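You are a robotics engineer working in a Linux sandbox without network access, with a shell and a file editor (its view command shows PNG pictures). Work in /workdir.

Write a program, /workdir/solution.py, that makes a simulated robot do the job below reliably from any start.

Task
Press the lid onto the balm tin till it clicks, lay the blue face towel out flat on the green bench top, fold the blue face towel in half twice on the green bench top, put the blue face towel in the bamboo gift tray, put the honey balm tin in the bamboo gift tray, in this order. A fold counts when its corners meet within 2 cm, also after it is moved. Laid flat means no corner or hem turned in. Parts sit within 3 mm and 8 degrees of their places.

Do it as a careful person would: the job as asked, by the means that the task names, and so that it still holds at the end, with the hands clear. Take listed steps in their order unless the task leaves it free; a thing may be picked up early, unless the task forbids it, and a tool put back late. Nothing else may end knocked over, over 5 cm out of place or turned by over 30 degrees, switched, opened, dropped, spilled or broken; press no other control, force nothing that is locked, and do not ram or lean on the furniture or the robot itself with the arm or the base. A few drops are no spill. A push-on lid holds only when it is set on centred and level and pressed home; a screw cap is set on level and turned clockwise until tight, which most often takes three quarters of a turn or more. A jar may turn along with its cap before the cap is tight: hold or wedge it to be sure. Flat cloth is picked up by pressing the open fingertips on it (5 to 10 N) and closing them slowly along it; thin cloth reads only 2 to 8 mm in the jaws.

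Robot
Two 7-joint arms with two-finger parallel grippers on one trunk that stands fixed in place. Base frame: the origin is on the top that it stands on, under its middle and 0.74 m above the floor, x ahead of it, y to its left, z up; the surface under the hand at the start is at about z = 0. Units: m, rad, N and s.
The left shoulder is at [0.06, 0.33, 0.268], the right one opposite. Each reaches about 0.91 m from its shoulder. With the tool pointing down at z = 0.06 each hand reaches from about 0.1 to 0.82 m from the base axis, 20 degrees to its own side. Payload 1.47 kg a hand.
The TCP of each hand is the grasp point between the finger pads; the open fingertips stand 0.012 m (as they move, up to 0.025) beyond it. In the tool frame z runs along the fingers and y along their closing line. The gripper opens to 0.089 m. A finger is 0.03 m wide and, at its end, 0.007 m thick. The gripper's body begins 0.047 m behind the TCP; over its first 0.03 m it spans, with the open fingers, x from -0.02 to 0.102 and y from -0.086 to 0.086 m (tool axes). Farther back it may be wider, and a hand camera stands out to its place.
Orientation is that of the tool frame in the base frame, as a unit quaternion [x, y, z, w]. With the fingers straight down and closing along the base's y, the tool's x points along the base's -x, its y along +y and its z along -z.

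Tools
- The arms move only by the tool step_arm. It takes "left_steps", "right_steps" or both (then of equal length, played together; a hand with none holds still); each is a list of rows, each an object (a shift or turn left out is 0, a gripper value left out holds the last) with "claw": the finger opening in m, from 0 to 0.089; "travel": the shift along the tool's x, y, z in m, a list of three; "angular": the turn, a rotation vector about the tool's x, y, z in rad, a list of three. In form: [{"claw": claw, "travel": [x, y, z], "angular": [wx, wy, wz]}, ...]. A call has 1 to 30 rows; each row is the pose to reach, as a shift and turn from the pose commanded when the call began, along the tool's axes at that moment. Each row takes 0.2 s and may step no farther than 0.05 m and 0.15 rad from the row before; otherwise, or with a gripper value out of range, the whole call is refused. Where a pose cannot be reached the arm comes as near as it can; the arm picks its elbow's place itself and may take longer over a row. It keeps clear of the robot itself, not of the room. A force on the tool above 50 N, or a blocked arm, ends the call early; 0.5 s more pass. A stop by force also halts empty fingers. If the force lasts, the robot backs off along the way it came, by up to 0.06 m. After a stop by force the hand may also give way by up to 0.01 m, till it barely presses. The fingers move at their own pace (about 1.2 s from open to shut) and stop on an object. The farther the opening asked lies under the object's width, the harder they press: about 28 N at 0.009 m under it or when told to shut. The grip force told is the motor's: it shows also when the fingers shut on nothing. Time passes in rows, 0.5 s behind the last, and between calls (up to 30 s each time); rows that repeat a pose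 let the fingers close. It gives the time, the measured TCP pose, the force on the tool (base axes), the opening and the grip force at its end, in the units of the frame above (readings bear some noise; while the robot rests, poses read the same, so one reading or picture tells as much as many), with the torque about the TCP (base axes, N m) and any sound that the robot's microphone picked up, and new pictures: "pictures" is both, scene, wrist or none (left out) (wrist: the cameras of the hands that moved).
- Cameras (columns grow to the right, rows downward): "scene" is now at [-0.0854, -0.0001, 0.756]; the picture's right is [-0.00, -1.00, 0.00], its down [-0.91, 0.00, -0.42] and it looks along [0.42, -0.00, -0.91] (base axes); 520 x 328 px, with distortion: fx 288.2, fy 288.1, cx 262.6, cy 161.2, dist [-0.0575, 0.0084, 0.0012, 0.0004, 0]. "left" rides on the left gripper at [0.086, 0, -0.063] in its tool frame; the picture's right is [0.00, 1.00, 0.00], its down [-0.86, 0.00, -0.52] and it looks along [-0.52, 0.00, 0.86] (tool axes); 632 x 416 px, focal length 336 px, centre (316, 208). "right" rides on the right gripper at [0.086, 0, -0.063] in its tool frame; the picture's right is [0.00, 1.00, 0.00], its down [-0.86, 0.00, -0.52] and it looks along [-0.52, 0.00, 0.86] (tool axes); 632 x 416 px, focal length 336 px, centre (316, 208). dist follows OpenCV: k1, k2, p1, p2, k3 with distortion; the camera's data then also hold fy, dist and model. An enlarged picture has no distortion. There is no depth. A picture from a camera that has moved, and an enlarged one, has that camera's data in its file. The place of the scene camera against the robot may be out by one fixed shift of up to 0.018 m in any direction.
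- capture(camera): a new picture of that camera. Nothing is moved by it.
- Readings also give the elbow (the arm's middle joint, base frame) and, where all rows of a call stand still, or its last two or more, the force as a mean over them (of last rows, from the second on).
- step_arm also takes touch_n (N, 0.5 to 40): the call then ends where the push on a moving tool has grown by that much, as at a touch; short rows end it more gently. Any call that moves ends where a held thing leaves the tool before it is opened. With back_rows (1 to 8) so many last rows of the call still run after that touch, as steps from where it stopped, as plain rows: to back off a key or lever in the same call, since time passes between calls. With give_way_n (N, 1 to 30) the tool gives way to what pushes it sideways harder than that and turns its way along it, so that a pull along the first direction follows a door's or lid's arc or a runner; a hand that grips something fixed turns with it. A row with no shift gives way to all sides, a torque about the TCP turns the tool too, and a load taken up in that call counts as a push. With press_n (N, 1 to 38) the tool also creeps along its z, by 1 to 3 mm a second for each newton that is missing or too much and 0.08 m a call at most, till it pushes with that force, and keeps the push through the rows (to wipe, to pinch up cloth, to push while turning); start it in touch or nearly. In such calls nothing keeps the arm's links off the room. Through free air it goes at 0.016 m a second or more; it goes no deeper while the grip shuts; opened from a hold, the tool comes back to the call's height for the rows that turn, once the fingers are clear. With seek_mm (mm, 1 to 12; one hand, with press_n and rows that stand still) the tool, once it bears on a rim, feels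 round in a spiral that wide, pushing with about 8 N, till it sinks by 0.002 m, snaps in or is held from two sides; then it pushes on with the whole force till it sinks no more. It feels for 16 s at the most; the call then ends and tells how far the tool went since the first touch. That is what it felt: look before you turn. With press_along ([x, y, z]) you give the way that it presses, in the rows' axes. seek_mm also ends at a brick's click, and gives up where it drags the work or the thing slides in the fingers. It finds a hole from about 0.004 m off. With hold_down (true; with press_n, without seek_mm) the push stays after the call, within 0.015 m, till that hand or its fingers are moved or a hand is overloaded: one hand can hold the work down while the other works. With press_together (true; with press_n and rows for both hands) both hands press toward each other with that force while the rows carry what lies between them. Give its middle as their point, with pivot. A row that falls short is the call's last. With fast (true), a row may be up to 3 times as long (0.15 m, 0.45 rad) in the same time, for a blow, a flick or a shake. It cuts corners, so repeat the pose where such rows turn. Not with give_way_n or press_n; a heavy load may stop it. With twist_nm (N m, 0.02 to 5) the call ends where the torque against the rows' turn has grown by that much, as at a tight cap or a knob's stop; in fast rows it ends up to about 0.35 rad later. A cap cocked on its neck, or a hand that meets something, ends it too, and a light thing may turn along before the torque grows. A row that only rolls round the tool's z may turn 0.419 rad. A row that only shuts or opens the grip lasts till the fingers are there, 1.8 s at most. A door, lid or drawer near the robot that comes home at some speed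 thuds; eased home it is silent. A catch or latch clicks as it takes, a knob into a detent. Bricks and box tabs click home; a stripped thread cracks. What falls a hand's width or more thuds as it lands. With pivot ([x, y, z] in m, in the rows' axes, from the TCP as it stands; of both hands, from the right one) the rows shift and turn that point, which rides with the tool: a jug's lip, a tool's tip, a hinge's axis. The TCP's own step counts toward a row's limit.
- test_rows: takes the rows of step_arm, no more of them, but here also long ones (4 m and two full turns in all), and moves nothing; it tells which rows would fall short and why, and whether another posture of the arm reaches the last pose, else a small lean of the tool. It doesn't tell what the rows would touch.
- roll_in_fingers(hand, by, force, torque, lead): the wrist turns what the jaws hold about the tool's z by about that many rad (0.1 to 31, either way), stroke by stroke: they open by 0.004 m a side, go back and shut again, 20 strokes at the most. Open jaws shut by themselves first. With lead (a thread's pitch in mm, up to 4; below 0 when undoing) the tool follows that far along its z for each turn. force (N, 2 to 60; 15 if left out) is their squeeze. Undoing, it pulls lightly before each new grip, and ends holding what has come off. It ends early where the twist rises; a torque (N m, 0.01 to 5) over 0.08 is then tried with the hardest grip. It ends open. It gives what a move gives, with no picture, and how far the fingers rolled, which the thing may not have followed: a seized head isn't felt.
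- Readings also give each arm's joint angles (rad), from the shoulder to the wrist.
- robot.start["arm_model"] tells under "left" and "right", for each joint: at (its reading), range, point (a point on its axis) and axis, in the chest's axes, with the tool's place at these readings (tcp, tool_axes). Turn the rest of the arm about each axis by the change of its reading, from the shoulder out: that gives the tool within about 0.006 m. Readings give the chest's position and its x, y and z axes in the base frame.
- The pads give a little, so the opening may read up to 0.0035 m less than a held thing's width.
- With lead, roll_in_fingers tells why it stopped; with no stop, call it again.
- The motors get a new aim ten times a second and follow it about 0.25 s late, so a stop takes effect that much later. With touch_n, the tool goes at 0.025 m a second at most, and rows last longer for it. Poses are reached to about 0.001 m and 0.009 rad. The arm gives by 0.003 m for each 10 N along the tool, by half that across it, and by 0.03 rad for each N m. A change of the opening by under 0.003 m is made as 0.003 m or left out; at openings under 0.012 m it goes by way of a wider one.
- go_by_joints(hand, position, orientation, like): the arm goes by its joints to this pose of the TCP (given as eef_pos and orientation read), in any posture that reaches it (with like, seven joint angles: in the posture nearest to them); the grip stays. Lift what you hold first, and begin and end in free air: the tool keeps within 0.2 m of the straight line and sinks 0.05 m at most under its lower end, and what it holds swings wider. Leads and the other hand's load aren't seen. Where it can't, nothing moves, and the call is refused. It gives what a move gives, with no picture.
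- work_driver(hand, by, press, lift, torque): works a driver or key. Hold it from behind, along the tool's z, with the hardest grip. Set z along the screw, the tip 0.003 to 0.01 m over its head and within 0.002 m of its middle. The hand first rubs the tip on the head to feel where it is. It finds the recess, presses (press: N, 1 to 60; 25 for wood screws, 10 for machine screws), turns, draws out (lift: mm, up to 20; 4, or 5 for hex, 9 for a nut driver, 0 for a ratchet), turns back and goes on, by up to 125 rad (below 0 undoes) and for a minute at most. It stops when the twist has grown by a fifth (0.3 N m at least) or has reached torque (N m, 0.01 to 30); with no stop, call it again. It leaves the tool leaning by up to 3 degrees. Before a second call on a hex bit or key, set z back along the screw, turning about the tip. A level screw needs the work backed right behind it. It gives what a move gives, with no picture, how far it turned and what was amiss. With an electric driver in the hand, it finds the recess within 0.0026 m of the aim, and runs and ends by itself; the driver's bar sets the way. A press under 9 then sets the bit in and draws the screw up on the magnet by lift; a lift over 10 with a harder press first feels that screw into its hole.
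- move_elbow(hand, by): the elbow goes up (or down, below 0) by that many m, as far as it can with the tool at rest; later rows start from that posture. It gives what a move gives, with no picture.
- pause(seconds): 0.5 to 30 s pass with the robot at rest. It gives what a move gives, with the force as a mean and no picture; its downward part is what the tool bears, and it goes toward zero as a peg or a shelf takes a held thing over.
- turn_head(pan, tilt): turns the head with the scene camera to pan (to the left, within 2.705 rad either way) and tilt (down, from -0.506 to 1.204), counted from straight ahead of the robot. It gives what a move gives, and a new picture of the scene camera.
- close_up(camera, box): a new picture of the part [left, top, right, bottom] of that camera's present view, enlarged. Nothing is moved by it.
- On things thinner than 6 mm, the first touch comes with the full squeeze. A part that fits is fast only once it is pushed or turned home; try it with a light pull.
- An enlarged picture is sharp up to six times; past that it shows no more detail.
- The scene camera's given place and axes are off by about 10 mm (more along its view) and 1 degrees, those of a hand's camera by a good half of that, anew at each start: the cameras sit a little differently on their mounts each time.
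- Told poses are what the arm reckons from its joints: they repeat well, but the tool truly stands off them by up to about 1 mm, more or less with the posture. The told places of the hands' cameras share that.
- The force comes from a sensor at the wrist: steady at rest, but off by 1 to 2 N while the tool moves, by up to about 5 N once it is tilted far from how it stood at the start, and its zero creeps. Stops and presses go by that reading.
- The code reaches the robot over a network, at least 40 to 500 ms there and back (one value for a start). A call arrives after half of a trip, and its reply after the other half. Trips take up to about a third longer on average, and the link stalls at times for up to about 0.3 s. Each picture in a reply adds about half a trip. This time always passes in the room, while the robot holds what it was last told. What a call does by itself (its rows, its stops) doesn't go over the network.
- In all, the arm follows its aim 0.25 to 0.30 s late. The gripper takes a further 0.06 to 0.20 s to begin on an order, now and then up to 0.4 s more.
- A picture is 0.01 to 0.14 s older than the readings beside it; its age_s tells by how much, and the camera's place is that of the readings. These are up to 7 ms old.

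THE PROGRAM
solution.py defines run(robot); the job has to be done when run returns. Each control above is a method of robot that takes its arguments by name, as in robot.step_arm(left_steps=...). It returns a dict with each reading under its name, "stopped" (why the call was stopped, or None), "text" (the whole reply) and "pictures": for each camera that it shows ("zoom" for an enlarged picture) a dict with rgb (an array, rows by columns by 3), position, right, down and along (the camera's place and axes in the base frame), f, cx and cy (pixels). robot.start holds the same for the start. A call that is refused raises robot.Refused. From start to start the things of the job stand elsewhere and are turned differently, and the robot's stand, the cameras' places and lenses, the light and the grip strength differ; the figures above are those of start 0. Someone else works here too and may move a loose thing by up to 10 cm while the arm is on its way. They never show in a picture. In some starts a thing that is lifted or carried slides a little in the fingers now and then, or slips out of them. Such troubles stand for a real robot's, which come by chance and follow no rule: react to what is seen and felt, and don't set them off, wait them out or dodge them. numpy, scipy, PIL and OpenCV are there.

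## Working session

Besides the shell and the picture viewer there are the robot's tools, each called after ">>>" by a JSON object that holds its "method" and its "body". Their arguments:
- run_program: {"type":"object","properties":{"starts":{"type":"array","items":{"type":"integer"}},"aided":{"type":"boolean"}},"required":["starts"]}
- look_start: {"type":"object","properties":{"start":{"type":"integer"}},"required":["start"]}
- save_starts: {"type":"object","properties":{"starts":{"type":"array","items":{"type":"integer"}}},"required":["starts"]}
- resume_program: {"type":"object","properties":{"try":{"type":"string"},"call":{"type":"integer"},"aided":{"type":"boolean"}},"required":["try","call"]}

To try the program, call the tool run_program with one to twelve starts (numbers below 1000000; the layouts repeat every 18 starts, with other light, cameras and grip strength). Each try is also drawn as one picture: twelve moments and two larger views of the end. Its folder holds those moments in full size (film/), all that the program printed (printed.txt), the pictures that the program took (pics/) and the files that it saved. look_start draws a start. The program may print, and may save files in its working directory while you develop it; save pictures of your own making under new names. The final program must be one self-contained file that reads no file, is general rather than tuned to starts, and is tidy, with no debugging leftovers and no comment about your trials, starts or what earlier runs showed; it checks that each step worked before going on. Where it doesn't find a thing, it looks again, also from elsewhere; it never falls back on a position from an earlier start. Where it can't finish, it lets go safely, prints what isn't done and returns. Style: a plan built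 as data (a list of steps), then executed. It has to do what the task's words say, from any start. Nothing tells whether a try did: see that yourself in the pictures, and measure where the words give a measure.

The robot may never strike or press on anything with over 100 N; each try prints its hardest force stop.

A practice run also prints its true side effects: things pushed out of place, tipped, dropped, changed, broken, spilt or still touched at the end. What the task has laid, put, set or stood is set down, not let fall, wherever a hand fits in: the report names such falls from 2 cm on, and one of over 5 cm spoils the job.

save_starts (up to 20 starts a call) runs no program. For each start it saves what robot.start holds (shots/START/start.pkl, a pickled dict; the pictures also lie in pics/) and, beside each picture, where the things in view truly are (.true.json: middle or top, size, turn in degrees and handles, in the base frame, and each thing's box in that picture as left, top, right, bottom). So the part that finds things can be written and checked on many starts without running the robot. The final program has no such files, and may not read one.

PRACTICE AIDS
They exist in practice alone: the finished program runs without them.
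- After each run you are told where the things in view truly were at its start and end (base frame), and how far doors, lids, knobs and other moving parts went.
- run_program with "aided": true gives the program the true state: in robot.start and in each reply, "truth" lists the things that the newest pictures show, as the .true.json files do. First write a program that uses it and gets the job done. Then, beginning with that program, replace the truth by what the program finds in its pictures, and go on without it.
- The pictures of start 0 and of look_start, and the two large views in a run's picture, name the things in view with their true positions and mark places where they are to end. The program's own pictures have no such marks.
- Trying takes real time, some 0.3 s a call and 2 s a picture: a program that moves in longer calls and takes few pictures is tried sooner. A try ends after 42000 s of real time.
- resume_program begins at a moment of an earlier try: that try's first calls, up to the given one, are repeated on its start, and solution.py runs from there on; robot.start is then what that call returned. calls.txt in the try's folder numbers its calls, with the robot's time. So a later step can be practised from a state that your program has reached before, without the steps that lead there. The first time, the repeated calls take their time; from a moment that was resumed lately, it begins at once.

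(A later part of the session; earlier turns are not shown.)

```bash
cd /workdir && wc -l src/*.py && cat src/a_core.py
```

```text
  360 src/a_core.py
  196 src/b_sight.py
  103 src/c_cloth.py
  117 src/d_work.py
  215 src/e_tin.py
  336 src/f_towel.py
   66 src/z_plan.py
 1393 total
"""Close the balm tin, flatten and fold the face towel, and pack both into the gift tray."""
from collections import Counter, namedtuple
from contextlib import suppress
from itertools import combinations

import cv2
import numpy as np
from scipy.ndimage import gaussian_filter1d, minimum_filter1d
from scipy.optimize import least_squares
from scipy.spatial.transform import Rotation

SIDE = {"left": 1.0, "right": -1.0}
BASE = {"left": np.array([0.06, 0.33]), "right": np.array([0.06, -0.33])}
OPEN = 0.089            # widest opening of a gripper
TIP = 0.0245            # nearly shut fingertips beyond the TCP
WRIST = 0.271           # wrist behind those fingertips
SHOULDER_Z = 0.268
HEAD_POST = (0.0, 0.0)


class Trouble(Exception):
    """A step did not go as it should."""


# ---------------------------------------------------------------- geometry

def unit(v):
    return np.asarray(v, float) / np.linalg.norm(v)


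def way(a):
    return np.array([np.cos(a), np.sin(a)])


def angle(v):
    return float(np.arctan2(v[1], v[0]))


def wrap(a):
    return (a + np.pi) % (2 * np.pi) - np.pi


def across(v):
    return np.array([-v[1], v[0]])


def gap(a, b):
    return float(np.linalg.norm(np.subtract(a[:2], b[:2])))


def beyond(value, limit):
    return np.maximum(0, value - limit)


def pose(xy, z, heading, lean=(0.0, 0.0)):
    """A hand's pose: the place of the shut fingertips, the direction of the camera's side,
    and the horizontal direction that the fingers point to, times their angle from the plumb."""
    return np.array([xy[0], xy[1], z, heading, lean[0], lean[1]], float)


def axes(p):
    c, s = way(p[3])
    return Rotation.from_rotvec([p[5], -p[4], 0]).as_matrix() @ np.array([[c, s, 0], [s, -c, 0], [0, 0, -1.0]])


def tcp(p):
    return p[:3] - TIP * axes(p)[:, 2]


def raised(p, z):
    return np.r_[p[:2], z, p[3:]]


def backed(p, by):
    return np.r_[p[:3] - by * axes(p)[:, 2], p[3:]]


def shortening(width):
    """How far the fingertips draw back as the jaws open."""
    return TIP + 0.030 - np.sqrt(0.055 ** 2 - (width / 2 - 0.009) ** 2)


def azimuth(hand, xy):
    return angle(np.asarray(xy)[:2] - BASE[hand])


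def nearest_heading(hand, xy, heading, prefer=None):
    """The same closing line, turned by half turns into the wrist's range."""
    outward = azimuth(hand, xy)
    options = [a for a in heading + np.pi * np.arange(-3, 4) if abs(a - outward) <= 2.55]
    return min(options, key=lambda a: abs(a - (outward if prefer is None else prefer)))


def overreach(hand, p):
    """How far the wrist would be too near to its shoulder or too far from it."""
    wrist = backed(p, WRIST)
    out, up = gap(wrist, BASE[hand]), wrist[2] - SHOULDER_Z
    return max(0.0, np.interp(up, [0.04, 0.19], [0.225, 0.13]) - out, np.hypot(out - 0.076, up) - 0.62)


def hull(p, width=OPEN):
    """The camera, the knuckles and the wrist of a hand as circles seen from above: their places and radii."""
    span = max(0.035, 0.022 + width / 2)
    balls = np.array([[0.086, 0.02, -0.09, 0.025], [0.086, -0.02, -0.09, 0.025], [0, span, -0.09, 0.02],
                      [0, -span, -0.09, 0.02], [0, 0, -0.17, 0.045], [0, 0, -0.28, 0.045]])
    return p[:2] + balls[:, :3] @ axes(p)[:2].T, balls[:, 3]


def near_post(p):
    places, radii = hull(p)
    return (np.linalg.norm(places - HEAD_POST, axis=1) - radii).min() < 0.05


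def past_post(poses):
    """The poses turned, all the same way and as little as keeps the hand off the head's post."""
    turns = [[next((a for a in sign * np.arange(0, 1.7, 0.2) if not near_post(p + [0, 0, 0, a, 0, 0])), sign * 1.6) for p in poses]
             for sign in (1, -1)]
    return [p + [0, 0, 0, a, 0, 0] for p, a in zip(poses, min(turns, key=lambda turn: abs(sum(turn))))]


def in_reach(hand, p, along=None):
    """The pose with the least added lean, radial or along a given line, that the arm reaches."""
    along = way(azimuth(hand, p)) if along is None else along
    options = [p + np.r_[0, 0, 0, 0, along * a] for a in sorted(np.arange(-0.6, 0.61, 0.025), key=abs)]
    return min(options, key=lambda o: round(overreach(hand, o), 3))


# ---------------------------------------------------------------- arms

Surroundings = namedtuple("Surroundings", "walls other_wrist")


class Arm:
    """One arm's kinematics, to foresee where its elbow goes."""

    def __init__(self, start, hand):
        model, chest = start["arm_model"][hand], np.array(start["chest position"])
        self.hand = hand
        self.at, self.range = np.array(model["at"]), np.array(model["range"])
        self.points, self.tcp = np.array(model["point"]) + chest, np.array(model["tcp"]) + chest
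        self.axes = np.array([unit(a) for a in model["axis"]])
        self.tool = np.array(model["tool_axes"]).T
        self.skews = [np.cross(np.eye(3), a) for a in self.axes]

    def chain(self, q):
        turn, shift, points, lines = np.eye(3), np.zeros(3), np.empty((7, 3)), np.empty((7, 3))
        for i, (k, point, a) in enumerate(zip(self.skews, self.points, q - self.at)):
            points[i], lines[i] = turn @ point + shift, turn @ self.axes[i]
            turn = turn @ (np.eye(3) + np.sin(a) * k + (1 - np.cos(a)) * k @ k)
            shift = points[i] - turn @ point
        return turn @ self.tcp + shift, turn @ self.tool, points, lines

    def jacobian(self, q):
        place, tool, points, lines = self.chain(q)
        return place, tool, np.vstack([np.cross(lines, place - points).T, lines.T])

    def follow(self, q, p):
        """The joint angles after the least motion to a pose close by, and the error left."""
        goal, frame = tcp(p), axes(p)
        for _ in range(4):
            place, tool, jacobian = self.jacobian(q)
            error = np.r_[goal - place, cv2.Rodrigues(frame @ tool.T)[0].ravel()]
            if np.abs(error).max() < 5e-4:
                break
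            step = jacobian.T @ np.linalg.solve(jacobian @ jacobian.T + 1e-4 * np.eye(6), error)
            q = np.clip(q + step * min(1, 0.4 / np.abs(step).max()), *self.range.T)
        return q, np.abs(error).max()

    def swings(self, q, p, around):
        """The ways to swing the elbow while the hand stays at its pose, each a list of postures."""
        floor, idle = min(self.strain(q, around)[0] - 0.002, 0.02), np.linalg.svd(self.jacobian(q)[2])[2][-1]
        for motion in (idle, -idle):
            postures = [q]
            while len(postures) < 12:
                ahead, error = self.follow(postures[-1] + 0.4 * motion, p)
                if error > 0.002 or self.play(ahead).min() < 0.01 or self.strain(ahead, around)[0] < floor:
                    break
                idle_there = np.linalg.svd(self.jacobian(ahead)[2])[2][-1]
                postures, motion = postures + [ahead], idle_there * np.sign(idle_there @ motion)
                yield postures[1:]

    def play(self, q):
        return np.minimum(q - self.range[:, 0], self.range[:, 1] - q)

    def strain(self, q, around):
        """How far the elbow and the forearm stay from the walls, and how awkward the posture is all in all."""
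        _, _, points, lines = self.chain(q)
        elbow, wrist, out = points[3], points[4], SIDE[self.hand] * lines[3]
        balls = np.array([elbow + 0.085 * out, elbow - 0.02 * out, wrist + 0.2 * SIDE[self.hand] * lines[4] + 0.07 * out,
                          wrist + 0.03 * lines[5], wrist - 0.03 * lines[5]])
        room = min(around.walls[0] - balls[:, 0].max(), balls[:, 1].min() - around.walls[1]) - 0.05
        swung = abs((elbow[:2] - BASE[self.hand]) @ across(way(azimuth(self.hand, wrist))))
        return room, (4 * beyond(1, room / 0.05) ** 2 + 0.3 * beyond(1, room / 0.12) + 3 * beyond(swung, 0.16)
                      + 12 * beyond(0.14, gap(elbow, HEAD_POST)) + 12 * beyond(0.27, np.linalg.norm(elbow - around.other_wrist))
                      + 2 * (beyond(1, self.play(q) / [0.7, 0.3, 0.7, 0.04, 0.3, 0.3, 0.3]) ** 2).sum())

    def foresee(self, q, rows, around):
        """The arm's room and strain, now and at each row."""
        states = [self.strain(q, around)]
        for p in rows:
            q, error = self.follow(q, p)
            states.append(np.add(self.strain(q, around), [0, 3 * (error > 0.004)]))
        return np.transpose(states)


def rows_along(starts, paths, step):
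    """Even rows through the hands' waypoints, as many for one hand as for the other."""
    rows, last = {hand: [] for hand in paths}, dict(starts)
    for goals in zip(*paths.values()):
        moves = {hand: goal - last[hand] for hand, goal in zip(paths, goals)}
        count = max(1, *(int(np.ceil(max((np.linalg.norm(m[:3]) + TIP * np.linalg.norm(m[4:])) / step,
                                         np.linalg.norm(m[3:]) / 0.135))) for m in moves.values()))
        for hand, move in moves.items():
            rows[hand] += [last[hand] + move * (i + 1) / count for i in range(count)]
            last[hand] = last[hand] + move
    return rows


class Rig:
    """The robot, moved by poses in the base frame."""

    def __init__(self, robot):
        self.robot, self.state = robot, robot.start
        self.arms = {hand: Arm(robot.start, hand) for hand in SIDE}
        self.walls = np.array([0.58, -0.48])    # x ahead and y to the right: taken as near until they are seen
        self.walls_seen, self.clicked = False, False
        self.aims = {hand: self.pose(hand) for hand in SIDE}

    def call(self, name, **arguments):
        try:
            reply = getattr(self.robot, name)(**arguments)
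        except self.robot.Refused as refusal:
            raise Trouble(f"{name} was refused: {refusal}") from refusal
        if "left_eef_pos" in reply:
            self.state = reply
        self.clicked |= any(sound in str(reply.get("heard")) for sound in ("snap", "click"))
        return reply

    def width(self, hand):
        return self.state[hand + "_width"]

    def force(self, hand):
        return np.array(self.state[hand + "_wrist_force"])

    def joints(self, hand):
        return np.array(self.state[hand + "_joint angles"])

    def frame(self, hand):
        return np.array(self.state[hand + "_eef_pos"]), Rotation.from_quat(self.state[hand + "_orientation"]).as_matrix()

    def pose(self, hand):
        place, tool = self.frame(hand)
        slant = np.hypot(*tool[:2, 2])
        lean = tool[:2, 2] / max(slant, 1e-9) * np.arctan2(slant, -tool[2, 2])
        heading = angle(Rotation.from_rotvec([-lean[1], lean[0], 0]).apply(tool[:, 0]))
        q = self.joints(hand)
        wound = -SIDE[hand] * (q[0] + q[2] - q[6])
        tip = place + TIP * tool[:, 2]
        return pose(tip, tip[2], wound + wrap(heading - wound), lean)

    def crowding(self, p, width):
        """How far the hand would come too near to a wall."""
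        places, radii = hull(p, width)
        return beyond(((places - self.walls) * [1, -1] + radii[:, None]).max(), -0.012)

    def around(self, hand):
        other, = SIDE.keys() - {hand}
        return Surroundings(self.walls, backed(self.aims[other], WRIST)[:3])

    def ease_posture(self, hand, rows):
        """Swings the elbow beforehand, in short stages, if the rows would take it near a wall or a limit."""
        arm, here, q = self.arms[hand], self.pose(hand), self.joints(hand)

        def cost(swing):
            strains = arm.foresee(([q] + swing)[-1], rows, self.around(hand))[1]
            return (strains * 0.96 ** np.arange(len(strains))).max() + 0.02 * len(swing) + 0.1 * bool(swing)

        if cost([]) > 0.3 and here[2] > 0.015:
            with suppress(Trouble):
                for like in min([[], *arm.swings(q, here, self.around(hand))], key=cost):
                    self.call("go_by_joints", hand=hand, position=tcp(here).tolist(), like=like.tolist(),
                              orientation=Rotation.from_matrix(axes(here)).as_quat().tolist())

    def safe_rows(self, hand, rows):
        """How many of the rows to go before the elbow is seen to again."""
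        rooms, strains = self.arms[hand].foresee(self.joints(hand), rows, self.around(hand))
        tight = strains > max(0.4, strains[0] + 0.15)
        count = max(2, tight.argmax() - 2) if tight.any() else len(rows)
        if self.walls_seen and rooms[:count + 1].min() < min(0.008, rooms[0] - 0.002):
            raise Trouble(f"the {hand} arm would come too near to a wall")
        return count

    def step(self, rows, claws, **options):
        """Plays rows of poses in one call; tells whether a touch ended it."""
        steps = {}
        for hand, poses in rows.items():
            place, tool = self.frame(hand)
            grip = {} if claws[hand] is None else {"claw": claws[hand]}
            steps[hand + "_steps"] = [dict(grip, travel=(tool.T @ (tcp(p) - place)).tolist(),
                                           angular=Rotation.from_matrix(tool.T @ axes(p)).as_rotvec().tolist()) for p in poses]
        stopped = self.call("step_arm", **steps, **options)["stopped"]
        if stopped and "as much as was asked" not in stopped:
            raise Trouble(stopped)
        if not stopped and any(np.linalg.norm(self.pose(hand)[:3] - poses[-1][:3]) > 0.02 for hand, poses in rows.items()):
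            raise Trouble("a hand fell short")
        return bool(stopped)

    def move(self, paths, step=0.045, claw=None, rest=0, ahead=None, **options):
        """Leads the hands through their waypoints; `ahead` holds those that are to follow later.
        Tells whether a touch ended the move."""
        claws = claw if isinstance(claw, dict) else dict.fromkeys(paths, claw)
        rows = rows_along({hand: self.pose(hand) for hand in paths}, {hand: np.atleast_2d(path) for hand, path in paths.items()}, step)
        later = {}
        for hand, poses in rows.items():
            width = self.width(hand) if claws[hand] is None else claws[hand]
            allowed = max(0.01, self.crowding(self.pose(hand), width) + 0.002)
            if self.walls_seen and any(self.crowding(p, width) > allowed for p in poses):
                raise Trouble(f"the {hand} hand would come too near to a wall")
            later[hand] = rows_along({hand: poses[-1]}, {hand: (ahead or {}).get(hand, [])}, 0.045)[hand]
            poses += poses[-1:] * rest
            self.aims[hand] = poses[-1]
        while any(rows.values()):
            for hand in SIDE:
                self.ease_posture(hand, rows.get(hand, []) + later.get(hand, []))
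            count = min(self.safe_rows(hand, poses[:30]) for hand, poses in rows.items())
            if self.step({hand: poses[:count] for hand, poses in rows.items()}, claws, **options):
                return True
            rows = {hand: poses[count:] for hand, poses in rows.items()}
        return False

    def arc(self, hand, goal, height):
        """Waypoints up, round the arm's base and down to a pose."""
        here = self.pose(hand)
        top = max(height, min(here[2], goal[2]))
        first, last = raised(here, max(top, here[2])), raised(goal, max(top, goal[2]))
        points = []
        for t in np.linspace(0, 1, 7):
            p = first + t * (last - first)
            bow = (1 - t) * min(gap(first, BASE[hand]), 0.28) + t * min(gap(last, BASE[hand]), 0.28)
            p[:2] = BASE[hand] + max(gap(p, BASE[hand]), bow) * way(azimuth(hand, p))
            points.append(in_reach(hand, p))
        return past_post(points) + [goal]

    def travel(self, goals, height=0.12, **options):
        """Takes the hands to their poses through free air."""
        self.move({hand: self.arc(hand, goal, height) for hand, goal in goals.items()}, **options)

    def set_claw(self, hands, *widths, **options):
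        return self.call("step_arm", **{hand + "_steps": [{"claw": w} for w in widths] for hand in hands}, **options)

    def set_free(self):
        """Lowers the hands till what they hold bears on something, opens them and lifts them clear."""
        holding = [hand for hand in SIDE if 0.0015 < self.width(hand) < 0.06 and self.state[hand + "_gripper_force"] > 2]
        for hand in holding:
            self.move({hand: in_reach(hand, raised(self.pose(hand), 0.0))}, step=0.005, touch_n=2)
            self.set_claw([hand], self.width(hand) + 0.02)
        for hand in SIDE:
            if self.pose(hand)[2] < 0.1:
                self.move({hand: in_reach(hand, raised(self.pose(hand), 0.12))})
        self.set_claw(SIDE, OPEN)
```

```bash
cd /workdir && cat src/f_towel.py
```

```text
# ---------------------------------------------------------------- the towel

HOVER = 0.085
INWARD = {"left": -np.pi / 2, "right": np.pi / 2}      # from each hand to the other, while both hold the towel
LAYING = [(0.03, 1.02), (0.2, 0.9), (0.54, 0.66), (0.85, 0.36), (1.05, 0.12), (1.12, 0.06)]  # ahead and up, in towel widths
ARCHES = {1: [(0.03, 0.04), (0.2, 0.08), (0.45, 0.09), (0.7, 0.06), (0.86, 0.04), (1, 0.024)],     # of a fold, by its layers:
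          2: [(0.03, 0.04), (0.2, 0.10), (0.45, 0.13), (0.7, 0.09), (0.86, 0.055), (0.95, 0.045), (1, 0.032)]}   # share of the way, height
ROLL = {1: 0.15, 2: 0.35}                               # how far the hands lean ahead as a fold ends
LANDING = {1: 0.034, 2: 0.043}                          # how far past the fingers a folded hem comes to lie
INSET = {1: 0.02, 2: 0.045, 4: 0.06}                    # of a grip from its corner
BITE = {1: (0.038, 0.087), 2: (0.05, 0.24), 4: (0.075, 0.25)}       # opening and lean of a pinch at a hem
CREEP = {1: {"left": -0.0045, "right": 0.005}, 2: {"right": -0.005}}    # along the hem, against the layers' shift in the second fold
SIDES = {1: (TOWEL_WIDTH, TOWEL_LENGTH), 2: (0.146, 0.413), 4: (0.15, 0.207)}

Grip = namedtuple("Grip", "pose width push")


class Towel:
    """Both hands' work on the towel."""

    def __init__(self, rig, bench):
        self.rig, self.bench = rig, bench
        self.place, self.cloth, self.corners = None, None, None
        self.twist = {}             # of each holding hand's heading against the way to the other grip
        self.hung_by = None         # where the point lies that the towel last hung by: the tip farthest from it is a true corner
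        self.missed = []            # where grips led to nothing

    def look(self, z):
        """Looks down on the whole towel."""
        self.bench.park("left")
        middle = self.bench.zone() - [TOWEL_WIDTH / 2, TOWEL_LENGTH / 2]
        places = [middle - [0.04, 0.08] if self.place is None else self.place, middle, middle + [0, 0.25], middle - [0.12, 0]]
        for height in (0.48, 0.5, 0.56, 0.6, 0.6, 0.6, 0.6):
            xy = np.clip((places.pop(0) if places else middle) + [0.02, 0], [0.3, self.rig.walls[1] + 0.22], [self.rig.walls[0] - 0.15, 0.2])
            cloth = find_cloth(self.bench.look_from("right", looking_down("right", xy, height)), z)
            if cloth and cloth.whole:
                self.cloth, self.place = cloth, cloth.middle
                return cloth
            if cloth:
                places.insert(0, (cloth.points.min(0) + cloth.points.max(0)) / 2)
        raise Trouble("the towel is not in sight as a whole")

    def lies_in(self, layers, stray=0.012, margins=(0.016, 0.016)):
        """Looks whether the towel lies in its zone as a rectangle of so many layers, with its length across the bench."""
        self.cloth = None
        quad, misfit = self.look(0.002 + 0.003 * layers).quad()
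        self.corners = [Corner(quad[i], [unit(quad[j % 4] - quad[i]) for j in (i - 1, i + 1)]) for i in range(4)]
        sides, zone = np.linalg.norm(np.roll(quad, -1, 0) - quad, axis=1).reshape(2, 2), self.bench.zone()
        return (misfit < stray and (np.abs(sides - SIDES[layers]) < margins).all() and self.cloth.smooth()
                and gap(quad[1], zone) < 0.07 and quad[:, 0].max() < zone[0] + 0.03 and abs(self.leftward()[0]) < 0.17)

    def leftward(self):
        near_left, far_left, far_right, near_right = self.corners
        return unit(near_left.place + far_left.place - near_right.place - far_right.place)

    def hindrance(self, hand, grip):
        """How far a grip is out of the arm's reach or too near to a wall."""
        return overreach(hand, grip.pose) + 2 * max(self.rig.crowding(p, grip.width) for p in (grip.pose, backed(grip.pose, HOVER)))

    def grip(self, hand, xy, along, later, width, push, lean=(0.0, 0.0)):
        """A pinch that closes across `along`, such that the wrist can turn that to a later pose's heading."""
        options = []
        for twist in np.pi * np.arange(-2, 3):
            heading = later[3] + wrap(angle(along) - later[3]) + twist
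            winding = max(abs(heading - azimuth(hand, xy)), abs(later[3] + twist - azimuth(hand, later)))
            for tilt in np.arange(-0.6, 0.61, 0.025) if winding < 3 else []:
                grip = Grip(pose(xy, 0, heading, lean + tilt * way(heading)), width, push)
                options.append((5 * beyond(winding, 2.3) + 0.5 * (twist != 0) + 50 * self.hindrance(hand, grip) + abs(tilt), twist, grip))
        _, self.twist[hand], grip = min(options, key=lambda option: option[0])
        return grip

    def tip_grip(self, hand, corner, along, later):
        """The pinch that scoops up a whole tip, with both fingers on the bench."""
        return self.grip(hand, corner.place + 0.035 * corner.inward, along, later, 0.08 if corner.opening > 1.15 else 0.065, 7)

    def top_grip(self, hand, corner, along, later):
        """The pinch for a pleat of the top layer alone, with both fingers on the cloth."""
        return self.grip(hand, corner.place + 0.065 * corner.inward, along, later, 0.04, 7)

    def hem_grip(self, hand, corner, along, later, layers=1):
        """The pinch for a hem, with one finger beside it on the bench and one on the cloth."""
        hem = max(corner.edges, key=lambda edge: edge @ along)
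        onto = across(hem) * np.sign(across(hem) @ corner.inward)
        width, lean = BITE[layers]
        return self.grip(hand, corner.place + INSET[layers] * hem + (width / 2 - 0.007) * onto, along, later, width, 7, lean * onto)

    def sight(self, hand, corner, layers=1):
        """The corner as the hand over it sees it."""
        near = [c for patch in cloth_patches(self.bench.look(hand), 0.002 + 0.003 * layers) for c in patch.corners(15 if layers == 1 else 24)
                if gap(c.place, corner.place) < 0.03 and c.inward @ corner.inward > 0.7]
        if not near:
            raise Trouble("the towel's corner is not where it showed")
        return min(near, key=lambda c: gap(c.place, corner.place))

    def take(self, corners, plan, later, layers=1):
        """Looks at the corners from close by and pinches them; `plan` gives the hands' grips for them."""
        grips = plan(corners)
        self.rig.travel({hand: backed(grip.pose, HOVER) for hand, grip in grips.items()}, rest=1,
                        claw={hand: grip.width for hand, grip in grips.items()}, ahead=self.outlook(grips, later))
        self.pinch(plan({hand: self.sight(hand, corner, layers) for hand, corner in corners.items()}), later)

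    def outlook(self, grips, later):
        return {hand: [backed(p, -0.015), in_reach(hand, raised(p, 0.1)), later[hand] + [0, 0, 0, self.twist[hand], 0, 0]]
                for hand, (p, _, _) in grips.items()}

    def pinch(self, grips, later):
        """Sets the open fingertips down and closes them slowly while they press."""
        widths = {hand: grip.width for hand, grip in grips.items()}

        def down_to(*heights):
            return {hand: [backed(p, z - shortening(width)) for z in heights] for hand, (p, width, _) in grips.items()}

        self.rig.move(down_to(0.06, 0.03), step=0.02, claw=widths, rest=1, ahead=self.outlook(grips, later))
        self.rig.move(down_to(-0.006), step=0.005, touch_n=2.5)
        for shares in ((1, 1, 1, 0.5), (0,)):
            self.rig.call("step_arm", press_n=max(grip.push for grip in grips.values()),
                          **{hand + "_steps": [{"claw": width * share} for share in shares] for hand, width in widths.items()})
        self.check_hold(*grips)

    def check_hold(self, *hands):
        for hand in hands:
            if not 0.0015 < self.rig.width(hand) < 0.03:
                raise Trouble(f"the {hand} hand doesn't hold the towel")

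    def release(self, *hands, width=0.02):
        self.rig.set_claw(hands, width)
        self.rig.move({hand: in_reach(hand, backed(self.rig.pose(hand), 0.07)) for hand in hands}, step=0.025)

    def let_go(self):
        """Lays the towel down on the bench, drawn out away from the robot, if it is in the air."""
        held = {hand: self.rig.pose(hand) for hand in SIDE if 0.0015 < self.rig.width(hand) < 0.03 and self.rig.pose(hand)[2] > 0.06}
        if not held:
            return
        if len(held) == 1:
            self.bench.park(*SIDE.keys() - held)
        (x, y), middle = self.bench.zone(), np.mean(list(held.values()), axis=0)
        y, z = (min(y - 0.1, -0.12), 0.4) if len(held) == 1 else (y - TOWEL_LENGTH / 2, max(middle[2], 0.1))
        self.rig.move({hand: [in_reach(hand, raised(p, max(p[2], 0.75 * z)))]
                       + [in_reach(hand, pose((ahead, y + p[1] - middle[1]), up, p[3])) for ahead, up in ((max(0.2, x - 0.36), z), (x - 0.06, 0.05))]
                       for hand, p in held.items()}, step=0.03)
        self.release(*held, width=0.05)
        self.place, self.hung_by, self.missed = np.array([x - 0.2, y]), np.array([x - 0.06, y]), []

    def take_tip(self, hand, corner, later, grip):
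        self.take({hand: corner}, lambda seen: {hand: grip(hand, seen[hand], seen[hand].inward, later[hand])}, later)

    def hem_grips(self, corners, later):
        along = unit(corners["left"].place - corners["right"].place)
        return {hand: (self.tip_grip if corner.opening < 1.15 else self.hem_grip)(hand, corner, -SIDE[hand] * along, later[hand])
                for hand, corner in corners.items()}

    def take_hem(self, corners, later):
        """Pinches a hem near both its ends."""
        self.take(corners, lambda seen: self.hem_grips(seen, later), later)

    def held_at(self, x, z, span, twist):
        """The poses of both hands that hold a stretch of the towel across the middle of its zone."""
        middle = self.bench.zone()[1] - TOWEL_LENGTH / 2
        return {hand: in_reach(hand, pose((x, middle + SIDE[hand] * span / 2), z, INWARD[hand] + twist.get(hand, 0)), way(0))
                for hand in SIDE}

    def lay(self, longest, depth, last):
        """Hangs the towel up between the hands, draws it taut and lays it down away from the robot."""
        first = max(0.19, last - 1.12 * depth)
        here = {hand: self.rig.pose(hand) for hand in SIDE}
        hung = self.held_at(first, 1.1 * depth, min(gap(*here.values()), longest - 0.01) - 0.01, self.twist)
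        self.rig.move({hand: [in_reach(hand, raised(here[hand], max(0.1, here[hand][2]))),
                              in_reach(hand, raised((here[hand] + hung[hand]) / 2, hung[hand][2])), hung[hand]]
                       for hand in SIDE}, step=0.035, rest=2)
        self.rig.move(self.held_at(first, 1.1 * depth, longest, self.twist), step=0.004, touch_n=2)
        self.check_hold(*SIDE)
        span = gap(self.rig.pose("left"), self.rig.pose("right")) - 0.004
        path = [self.held_at(first + (last - first) * ahead / 1.12, up * depth, span, self.twist) for ahead, up in LAYING]
        self.rig.move({hand: [poses[hand] for poses in path] for hand in SIDE}, step=0.03)
        self.release(*SIDE)
        self.place, self.missed = self.bench.zone() - [depth / 2, TOWEL_LENGTH / 2], []
        return path[-1]["right"][:2]

    def misses(self, corner):
        return sum(gap(corner.place, place) < 0.03 for place in self.missed)

    def lay_by_tips(self, cloth, layered):
        """Lifts the towel by a tip and trails it over the bench. If that draws it out to its full length,
        lays it out by that tip and the trailing one."""
        later, origin = self.held_at(0.2, 0.3, 0.45, {}), cloth.middle if self.hung_by is None else self.hung_by

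        def merit(tip):
            return ((tip.place @ (1, 0.2 * (cloth.spread < 0.35)) if layered else gap(tip.place, origin)) - 0.02 * tip.opening - 0.15 * self.misses(tip)
                    - 10 * self.hindrance("right", self.tip_grip("right", tip, tip.inward, later["right"])))

        tip = max(cloth.corners(), key=merit, default=None)
        if tip is None:
            raise Trouble("the towel shows no corner")
        grip = self.top_grip if layered or self.misses(tip) % 2 else self.tip_grip
        self.missed.append(tip.place)
        start = self.bench.zone() - [0.2, 0.02]
        self.take_tip("right", tip, {"right": pose(start, 0.49, INWARD["right"])}, grip)
        here, heading = self.rig.pose("right"), INWARD["right"] + self.twist["right"]
        trail = [in_reach("right", pose(start - [0, by], z, heading)) for by, z in ((0, 0.49), (0.08, 0.435), (0.25, 0.355), (0.37, 0.245))]
        self.rig.move({"right": [in_reach("right", raised(here, 0.12)), in_reach("right", raised((here + trail[0]) / 2, 0.4)), trail[0]]},
                      rest=3, ahead={"right": trail})
        self.rig.move({"right": trail}, step=0.035)
        self.check_hold("right")
        cloth = find_cloth(self.bench.look_from("left", looking_down("left", start - [0, 0.02], 0.33)))
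        tip = max(cloth.corners() if cloth else [], key=lambda c: c.place[1], default=None)
        if tip is None or tip.place[1] - trail[-1][1] < 0.25:
            return self.let_go()
        self.take_tip("left", tip, later, self.tip_grip)
        self.hung_by = self.lay(0.47, 0.24, self.bench.zone()[0] - 0.045)

    def long_hem(self, cloth):
        """The corners at the ends of a long hem that lies open on top and within reach, if there is one."""
        later, options = self.held_at(0.2, 0.3, 0.37, {}), []
        for pair in combinations(cloth.corners(), 2):
            left, right = sorted(pair, key=lambda c: -c.place[1])
            misfit = abs(gap(left.place, right.place) - TOWEL_LENGTH)
            if misfit > 0.06 or max(left.opening, right.opening) > 2.0 or left.place[1] - right.place[1] < 0.2:
                continue
            corners, edge = {"left": left, "right": right}, cloth.edge_along(left.place, right.place)
            grips = self.hem_grips(corners, later)
            hindrance = max(self.hindrance(hand, grip) for hand, grip in grips.items())
            if edge > 0.015 and hindrance < 0.012 and self.misses(left) + self.misses(right) < 4:
                lean = max(np.linalg.norm(grip.pose[4:]) for grip in grips.values())
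                options.append((misfit + hindrance + 0.02 * lean - min(edge, 0.04), corners))
        return min(options, key=lambda option: option[0])[1] if options else None

    def fetch(self, cloth):
        """Lifts the towel off the tray by a pleat and lays it on the bench."""
        tray = self.bench.tray
        inside = [tray.at(ahead, left) for ahead in (-0.04, 0, 0.04) for left in np.arange(-0.24, 0.12, 0.02) if abs(left + 0.165) > 0.04]
        xy = max(inside, key=lambda p: cloth.depth(p) - 0.03 * sum(gap(p, place) < 0.02 for place in self.missed))
        self.missed.append(xy)
        later = {"left": pose(xy, 0.3, -0.6)}
        grips = {"left": self.grip("left", xy, tray.axes[0], later["left"], 0.04, 6)}
        self.bench.park("right")
        self.rig.travel({"left": backed(grips["left"].pose, HOVER)}, claw=0.04)
        self.pinch(grips, later)
        self.rig.move({"left": raised(self.rig.pose("left"), 0.1)})
        self.let_go()

    def spread(self):
        """One round towards a flat towel: by a long hem if one shows, else by two tips."""
        cloth = self.cloth or self.look(0.005)
        if sum(self.bench.tray.holds(point, 0) for point in cloth.points) > 60:
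            return self.fetch(cloth)
        quad, stray = cloth.quad()
        layered = stray < 0.025 and cloth.spread < 0.75 and all(abs(unit(quad[i] - quad[i - 1]) @ unit(quad[i - 1] - quad[i - 2])) < 0.3 for i in range(4))
        corners = None if layered else self.long_hem(cloth)
        if corners is None:
            return self.lay_by_tips(cloth, layered)
        self.missed += [corner.place for corner in corners.values()]
        self.take_hem(corners, self.held_at(0.2, 0.3, 0.37, {}))
        self.lay(TOWEL_LENGTH - 0.02, TOWEL_WIDTH, self.bench.zone()[0] - 0.02)
        self.hung_by = None

    def flat(self):
        return self.lies_in(1)

    def fold(self, goals, ahead, layers):
        """Carries the held corners over to the goal corners, lets them down there and lets go."""
        starts = {hand: self.rig.pose(hand) for hand in goals}

        def course(corners):
            ways = {}
            for hand, corner in corners.items():
                start, hem = starts[hand], min(corner.edges, key=lambda edge: abs(edge @ ahead))
                end = corner.place + (INSET[layers] + CREEP[layers][hand]) * hem - LANDING[layers] * ahead
                roll = -(ROLL[layers] + start[4:] @ ahead) * ahead
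                ways[hand] = [in_reach(hand, pose(start[:2] + share * (end - start[:2]), z, start[3], start[4:] + min(1, share / 0.7) * roll),
                                       across(ahead) if layers == 1 else ahead) for share, z in ARCHES[layers]]
            return ways

        dragged = {hand: Corner(corner.place - 0.4 * BITE[layers][0] * ahead, corner.edges) for hand, corner in goals.items()}
        self.rig.move({hand: poses[:-1] for hand, poses in course(dragged).items()}, step=0.025, rest=2)
        seen = {hand: self.sight(hand, corner, layers) for hand, corner in dragged.items()}
        self.rig.move({hand: poses[-1] for hand, poses in course(seen).items()}, step=0.01)
        self.check_hold(*goals)
        self.release(*goals, width=0.015 + 0.005 * layers)
        self.place = np.mean([corner.place for corner in goals.values()], axis=0) - 0.08 * ahead

    def fold_once(self):
        """Folds the near hem onto the far one."""
        near_left, far_left, far_right, near_right = self.corners
        goals = {"left": far_left, "right": far_right}
        self.take_hem({"left": near_left, "right": near_right}, {hand: pose(goal.place, 0, INWARD[hand]) for hand, goal in goals.items()})
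        self.fold(goals, unit(far_left.place + far_right.place - near_left.place - near_right.place), 1)

    def folded_once(self):
        return self.lies_in(2, 0.012, (0.009, 0.016))

    def take_end(self, hand, corner, towards, layers, later):
        """Pinches all layers of a short side."""
        along = unit(towards.place - corner.place)
        self.take({hand: corner}, lambda seen: {hand: self.hem_grip(hand, seen[hand], along, pose(later, 0, angle(along)), layers)},
                  {hand: in_reach(hand, pose(later, 0.06, angle(along)))}, layers)

    def fold_twice(self):
        """Folds the right end onto the left one."""
        _, far_left, far_right, near_right = self.corners
        self.take_end("right", far_right, near_right, 2, far_left.place)
        self.fold({"right": far_left}, self.leftward(), 2)

    def folded_twice(self):
        return self.lies_in(4, 0.014, (0.014, 0.016))

    def pack(self):
        """Draws the folded towel by its open end over the tray's rim and lets it down inside.
        The hand stays low and keeps its lean, so that the layers don't slide on each other."""
        near_left, far_left, far_right, near_right = self.corners
        self.bench.park("right")
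        self.bench.find_tray()
        tray, ahead = self.bench.tray, self.leftward()
        self.take_end("left", far_left, near_left, 4, tray.middle)
        held = self.rig.pose("left")
        turn = wrap(angle(tray.length) - angle(ahead))
        aside = gap(near_left.place, far_left.place) / 2 - INSET[4]
        end = gap(far_left.place, far_right.place) - TRAY_INSIDE[1] / 2
        lean = Rotation.from_rotvec([0, 0, turn]).apply(np.r_[held[4:], 0])[:2]
        path = [pose(tray.at(aside, left), z, held[3] + turn, lean)
                for left, z in ((-0.19, 0.058), (end - 0.09, 0.058), (end - 0.04, 0.04), (end, 0.025))
                if left > tray.local(held)[1] + 0.02 or left == end]
        self.rig.move({"left": [raised(held, 0.04) + np.r_[0.015 * ahead, 0, 0, 0, 0]] + path}, step=0.022)
        self.check_hold("left")
        self.release("left", width=0.035)
        self.place = tray.middle

    def packed(self):
        """Looks whether the towel lies inside the tray, still folded."""
        cloth = find_cloth(self.bench.find_tray(), 0.018)
        if cloth is None or not cloth.whole:
            return False
        quad, misfit = cloth.quad()
        sides = np.linalg.norm(np.roll(quad, -1, 0) - quad, axis=1).reshape(2, 2)
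        return self.bench.tray.holds(cloth.points, -0.006) and misfit < 0.016 and (np.abs(sides - SIDES[4]) < 0.02).all() and cloth.smooth()
```

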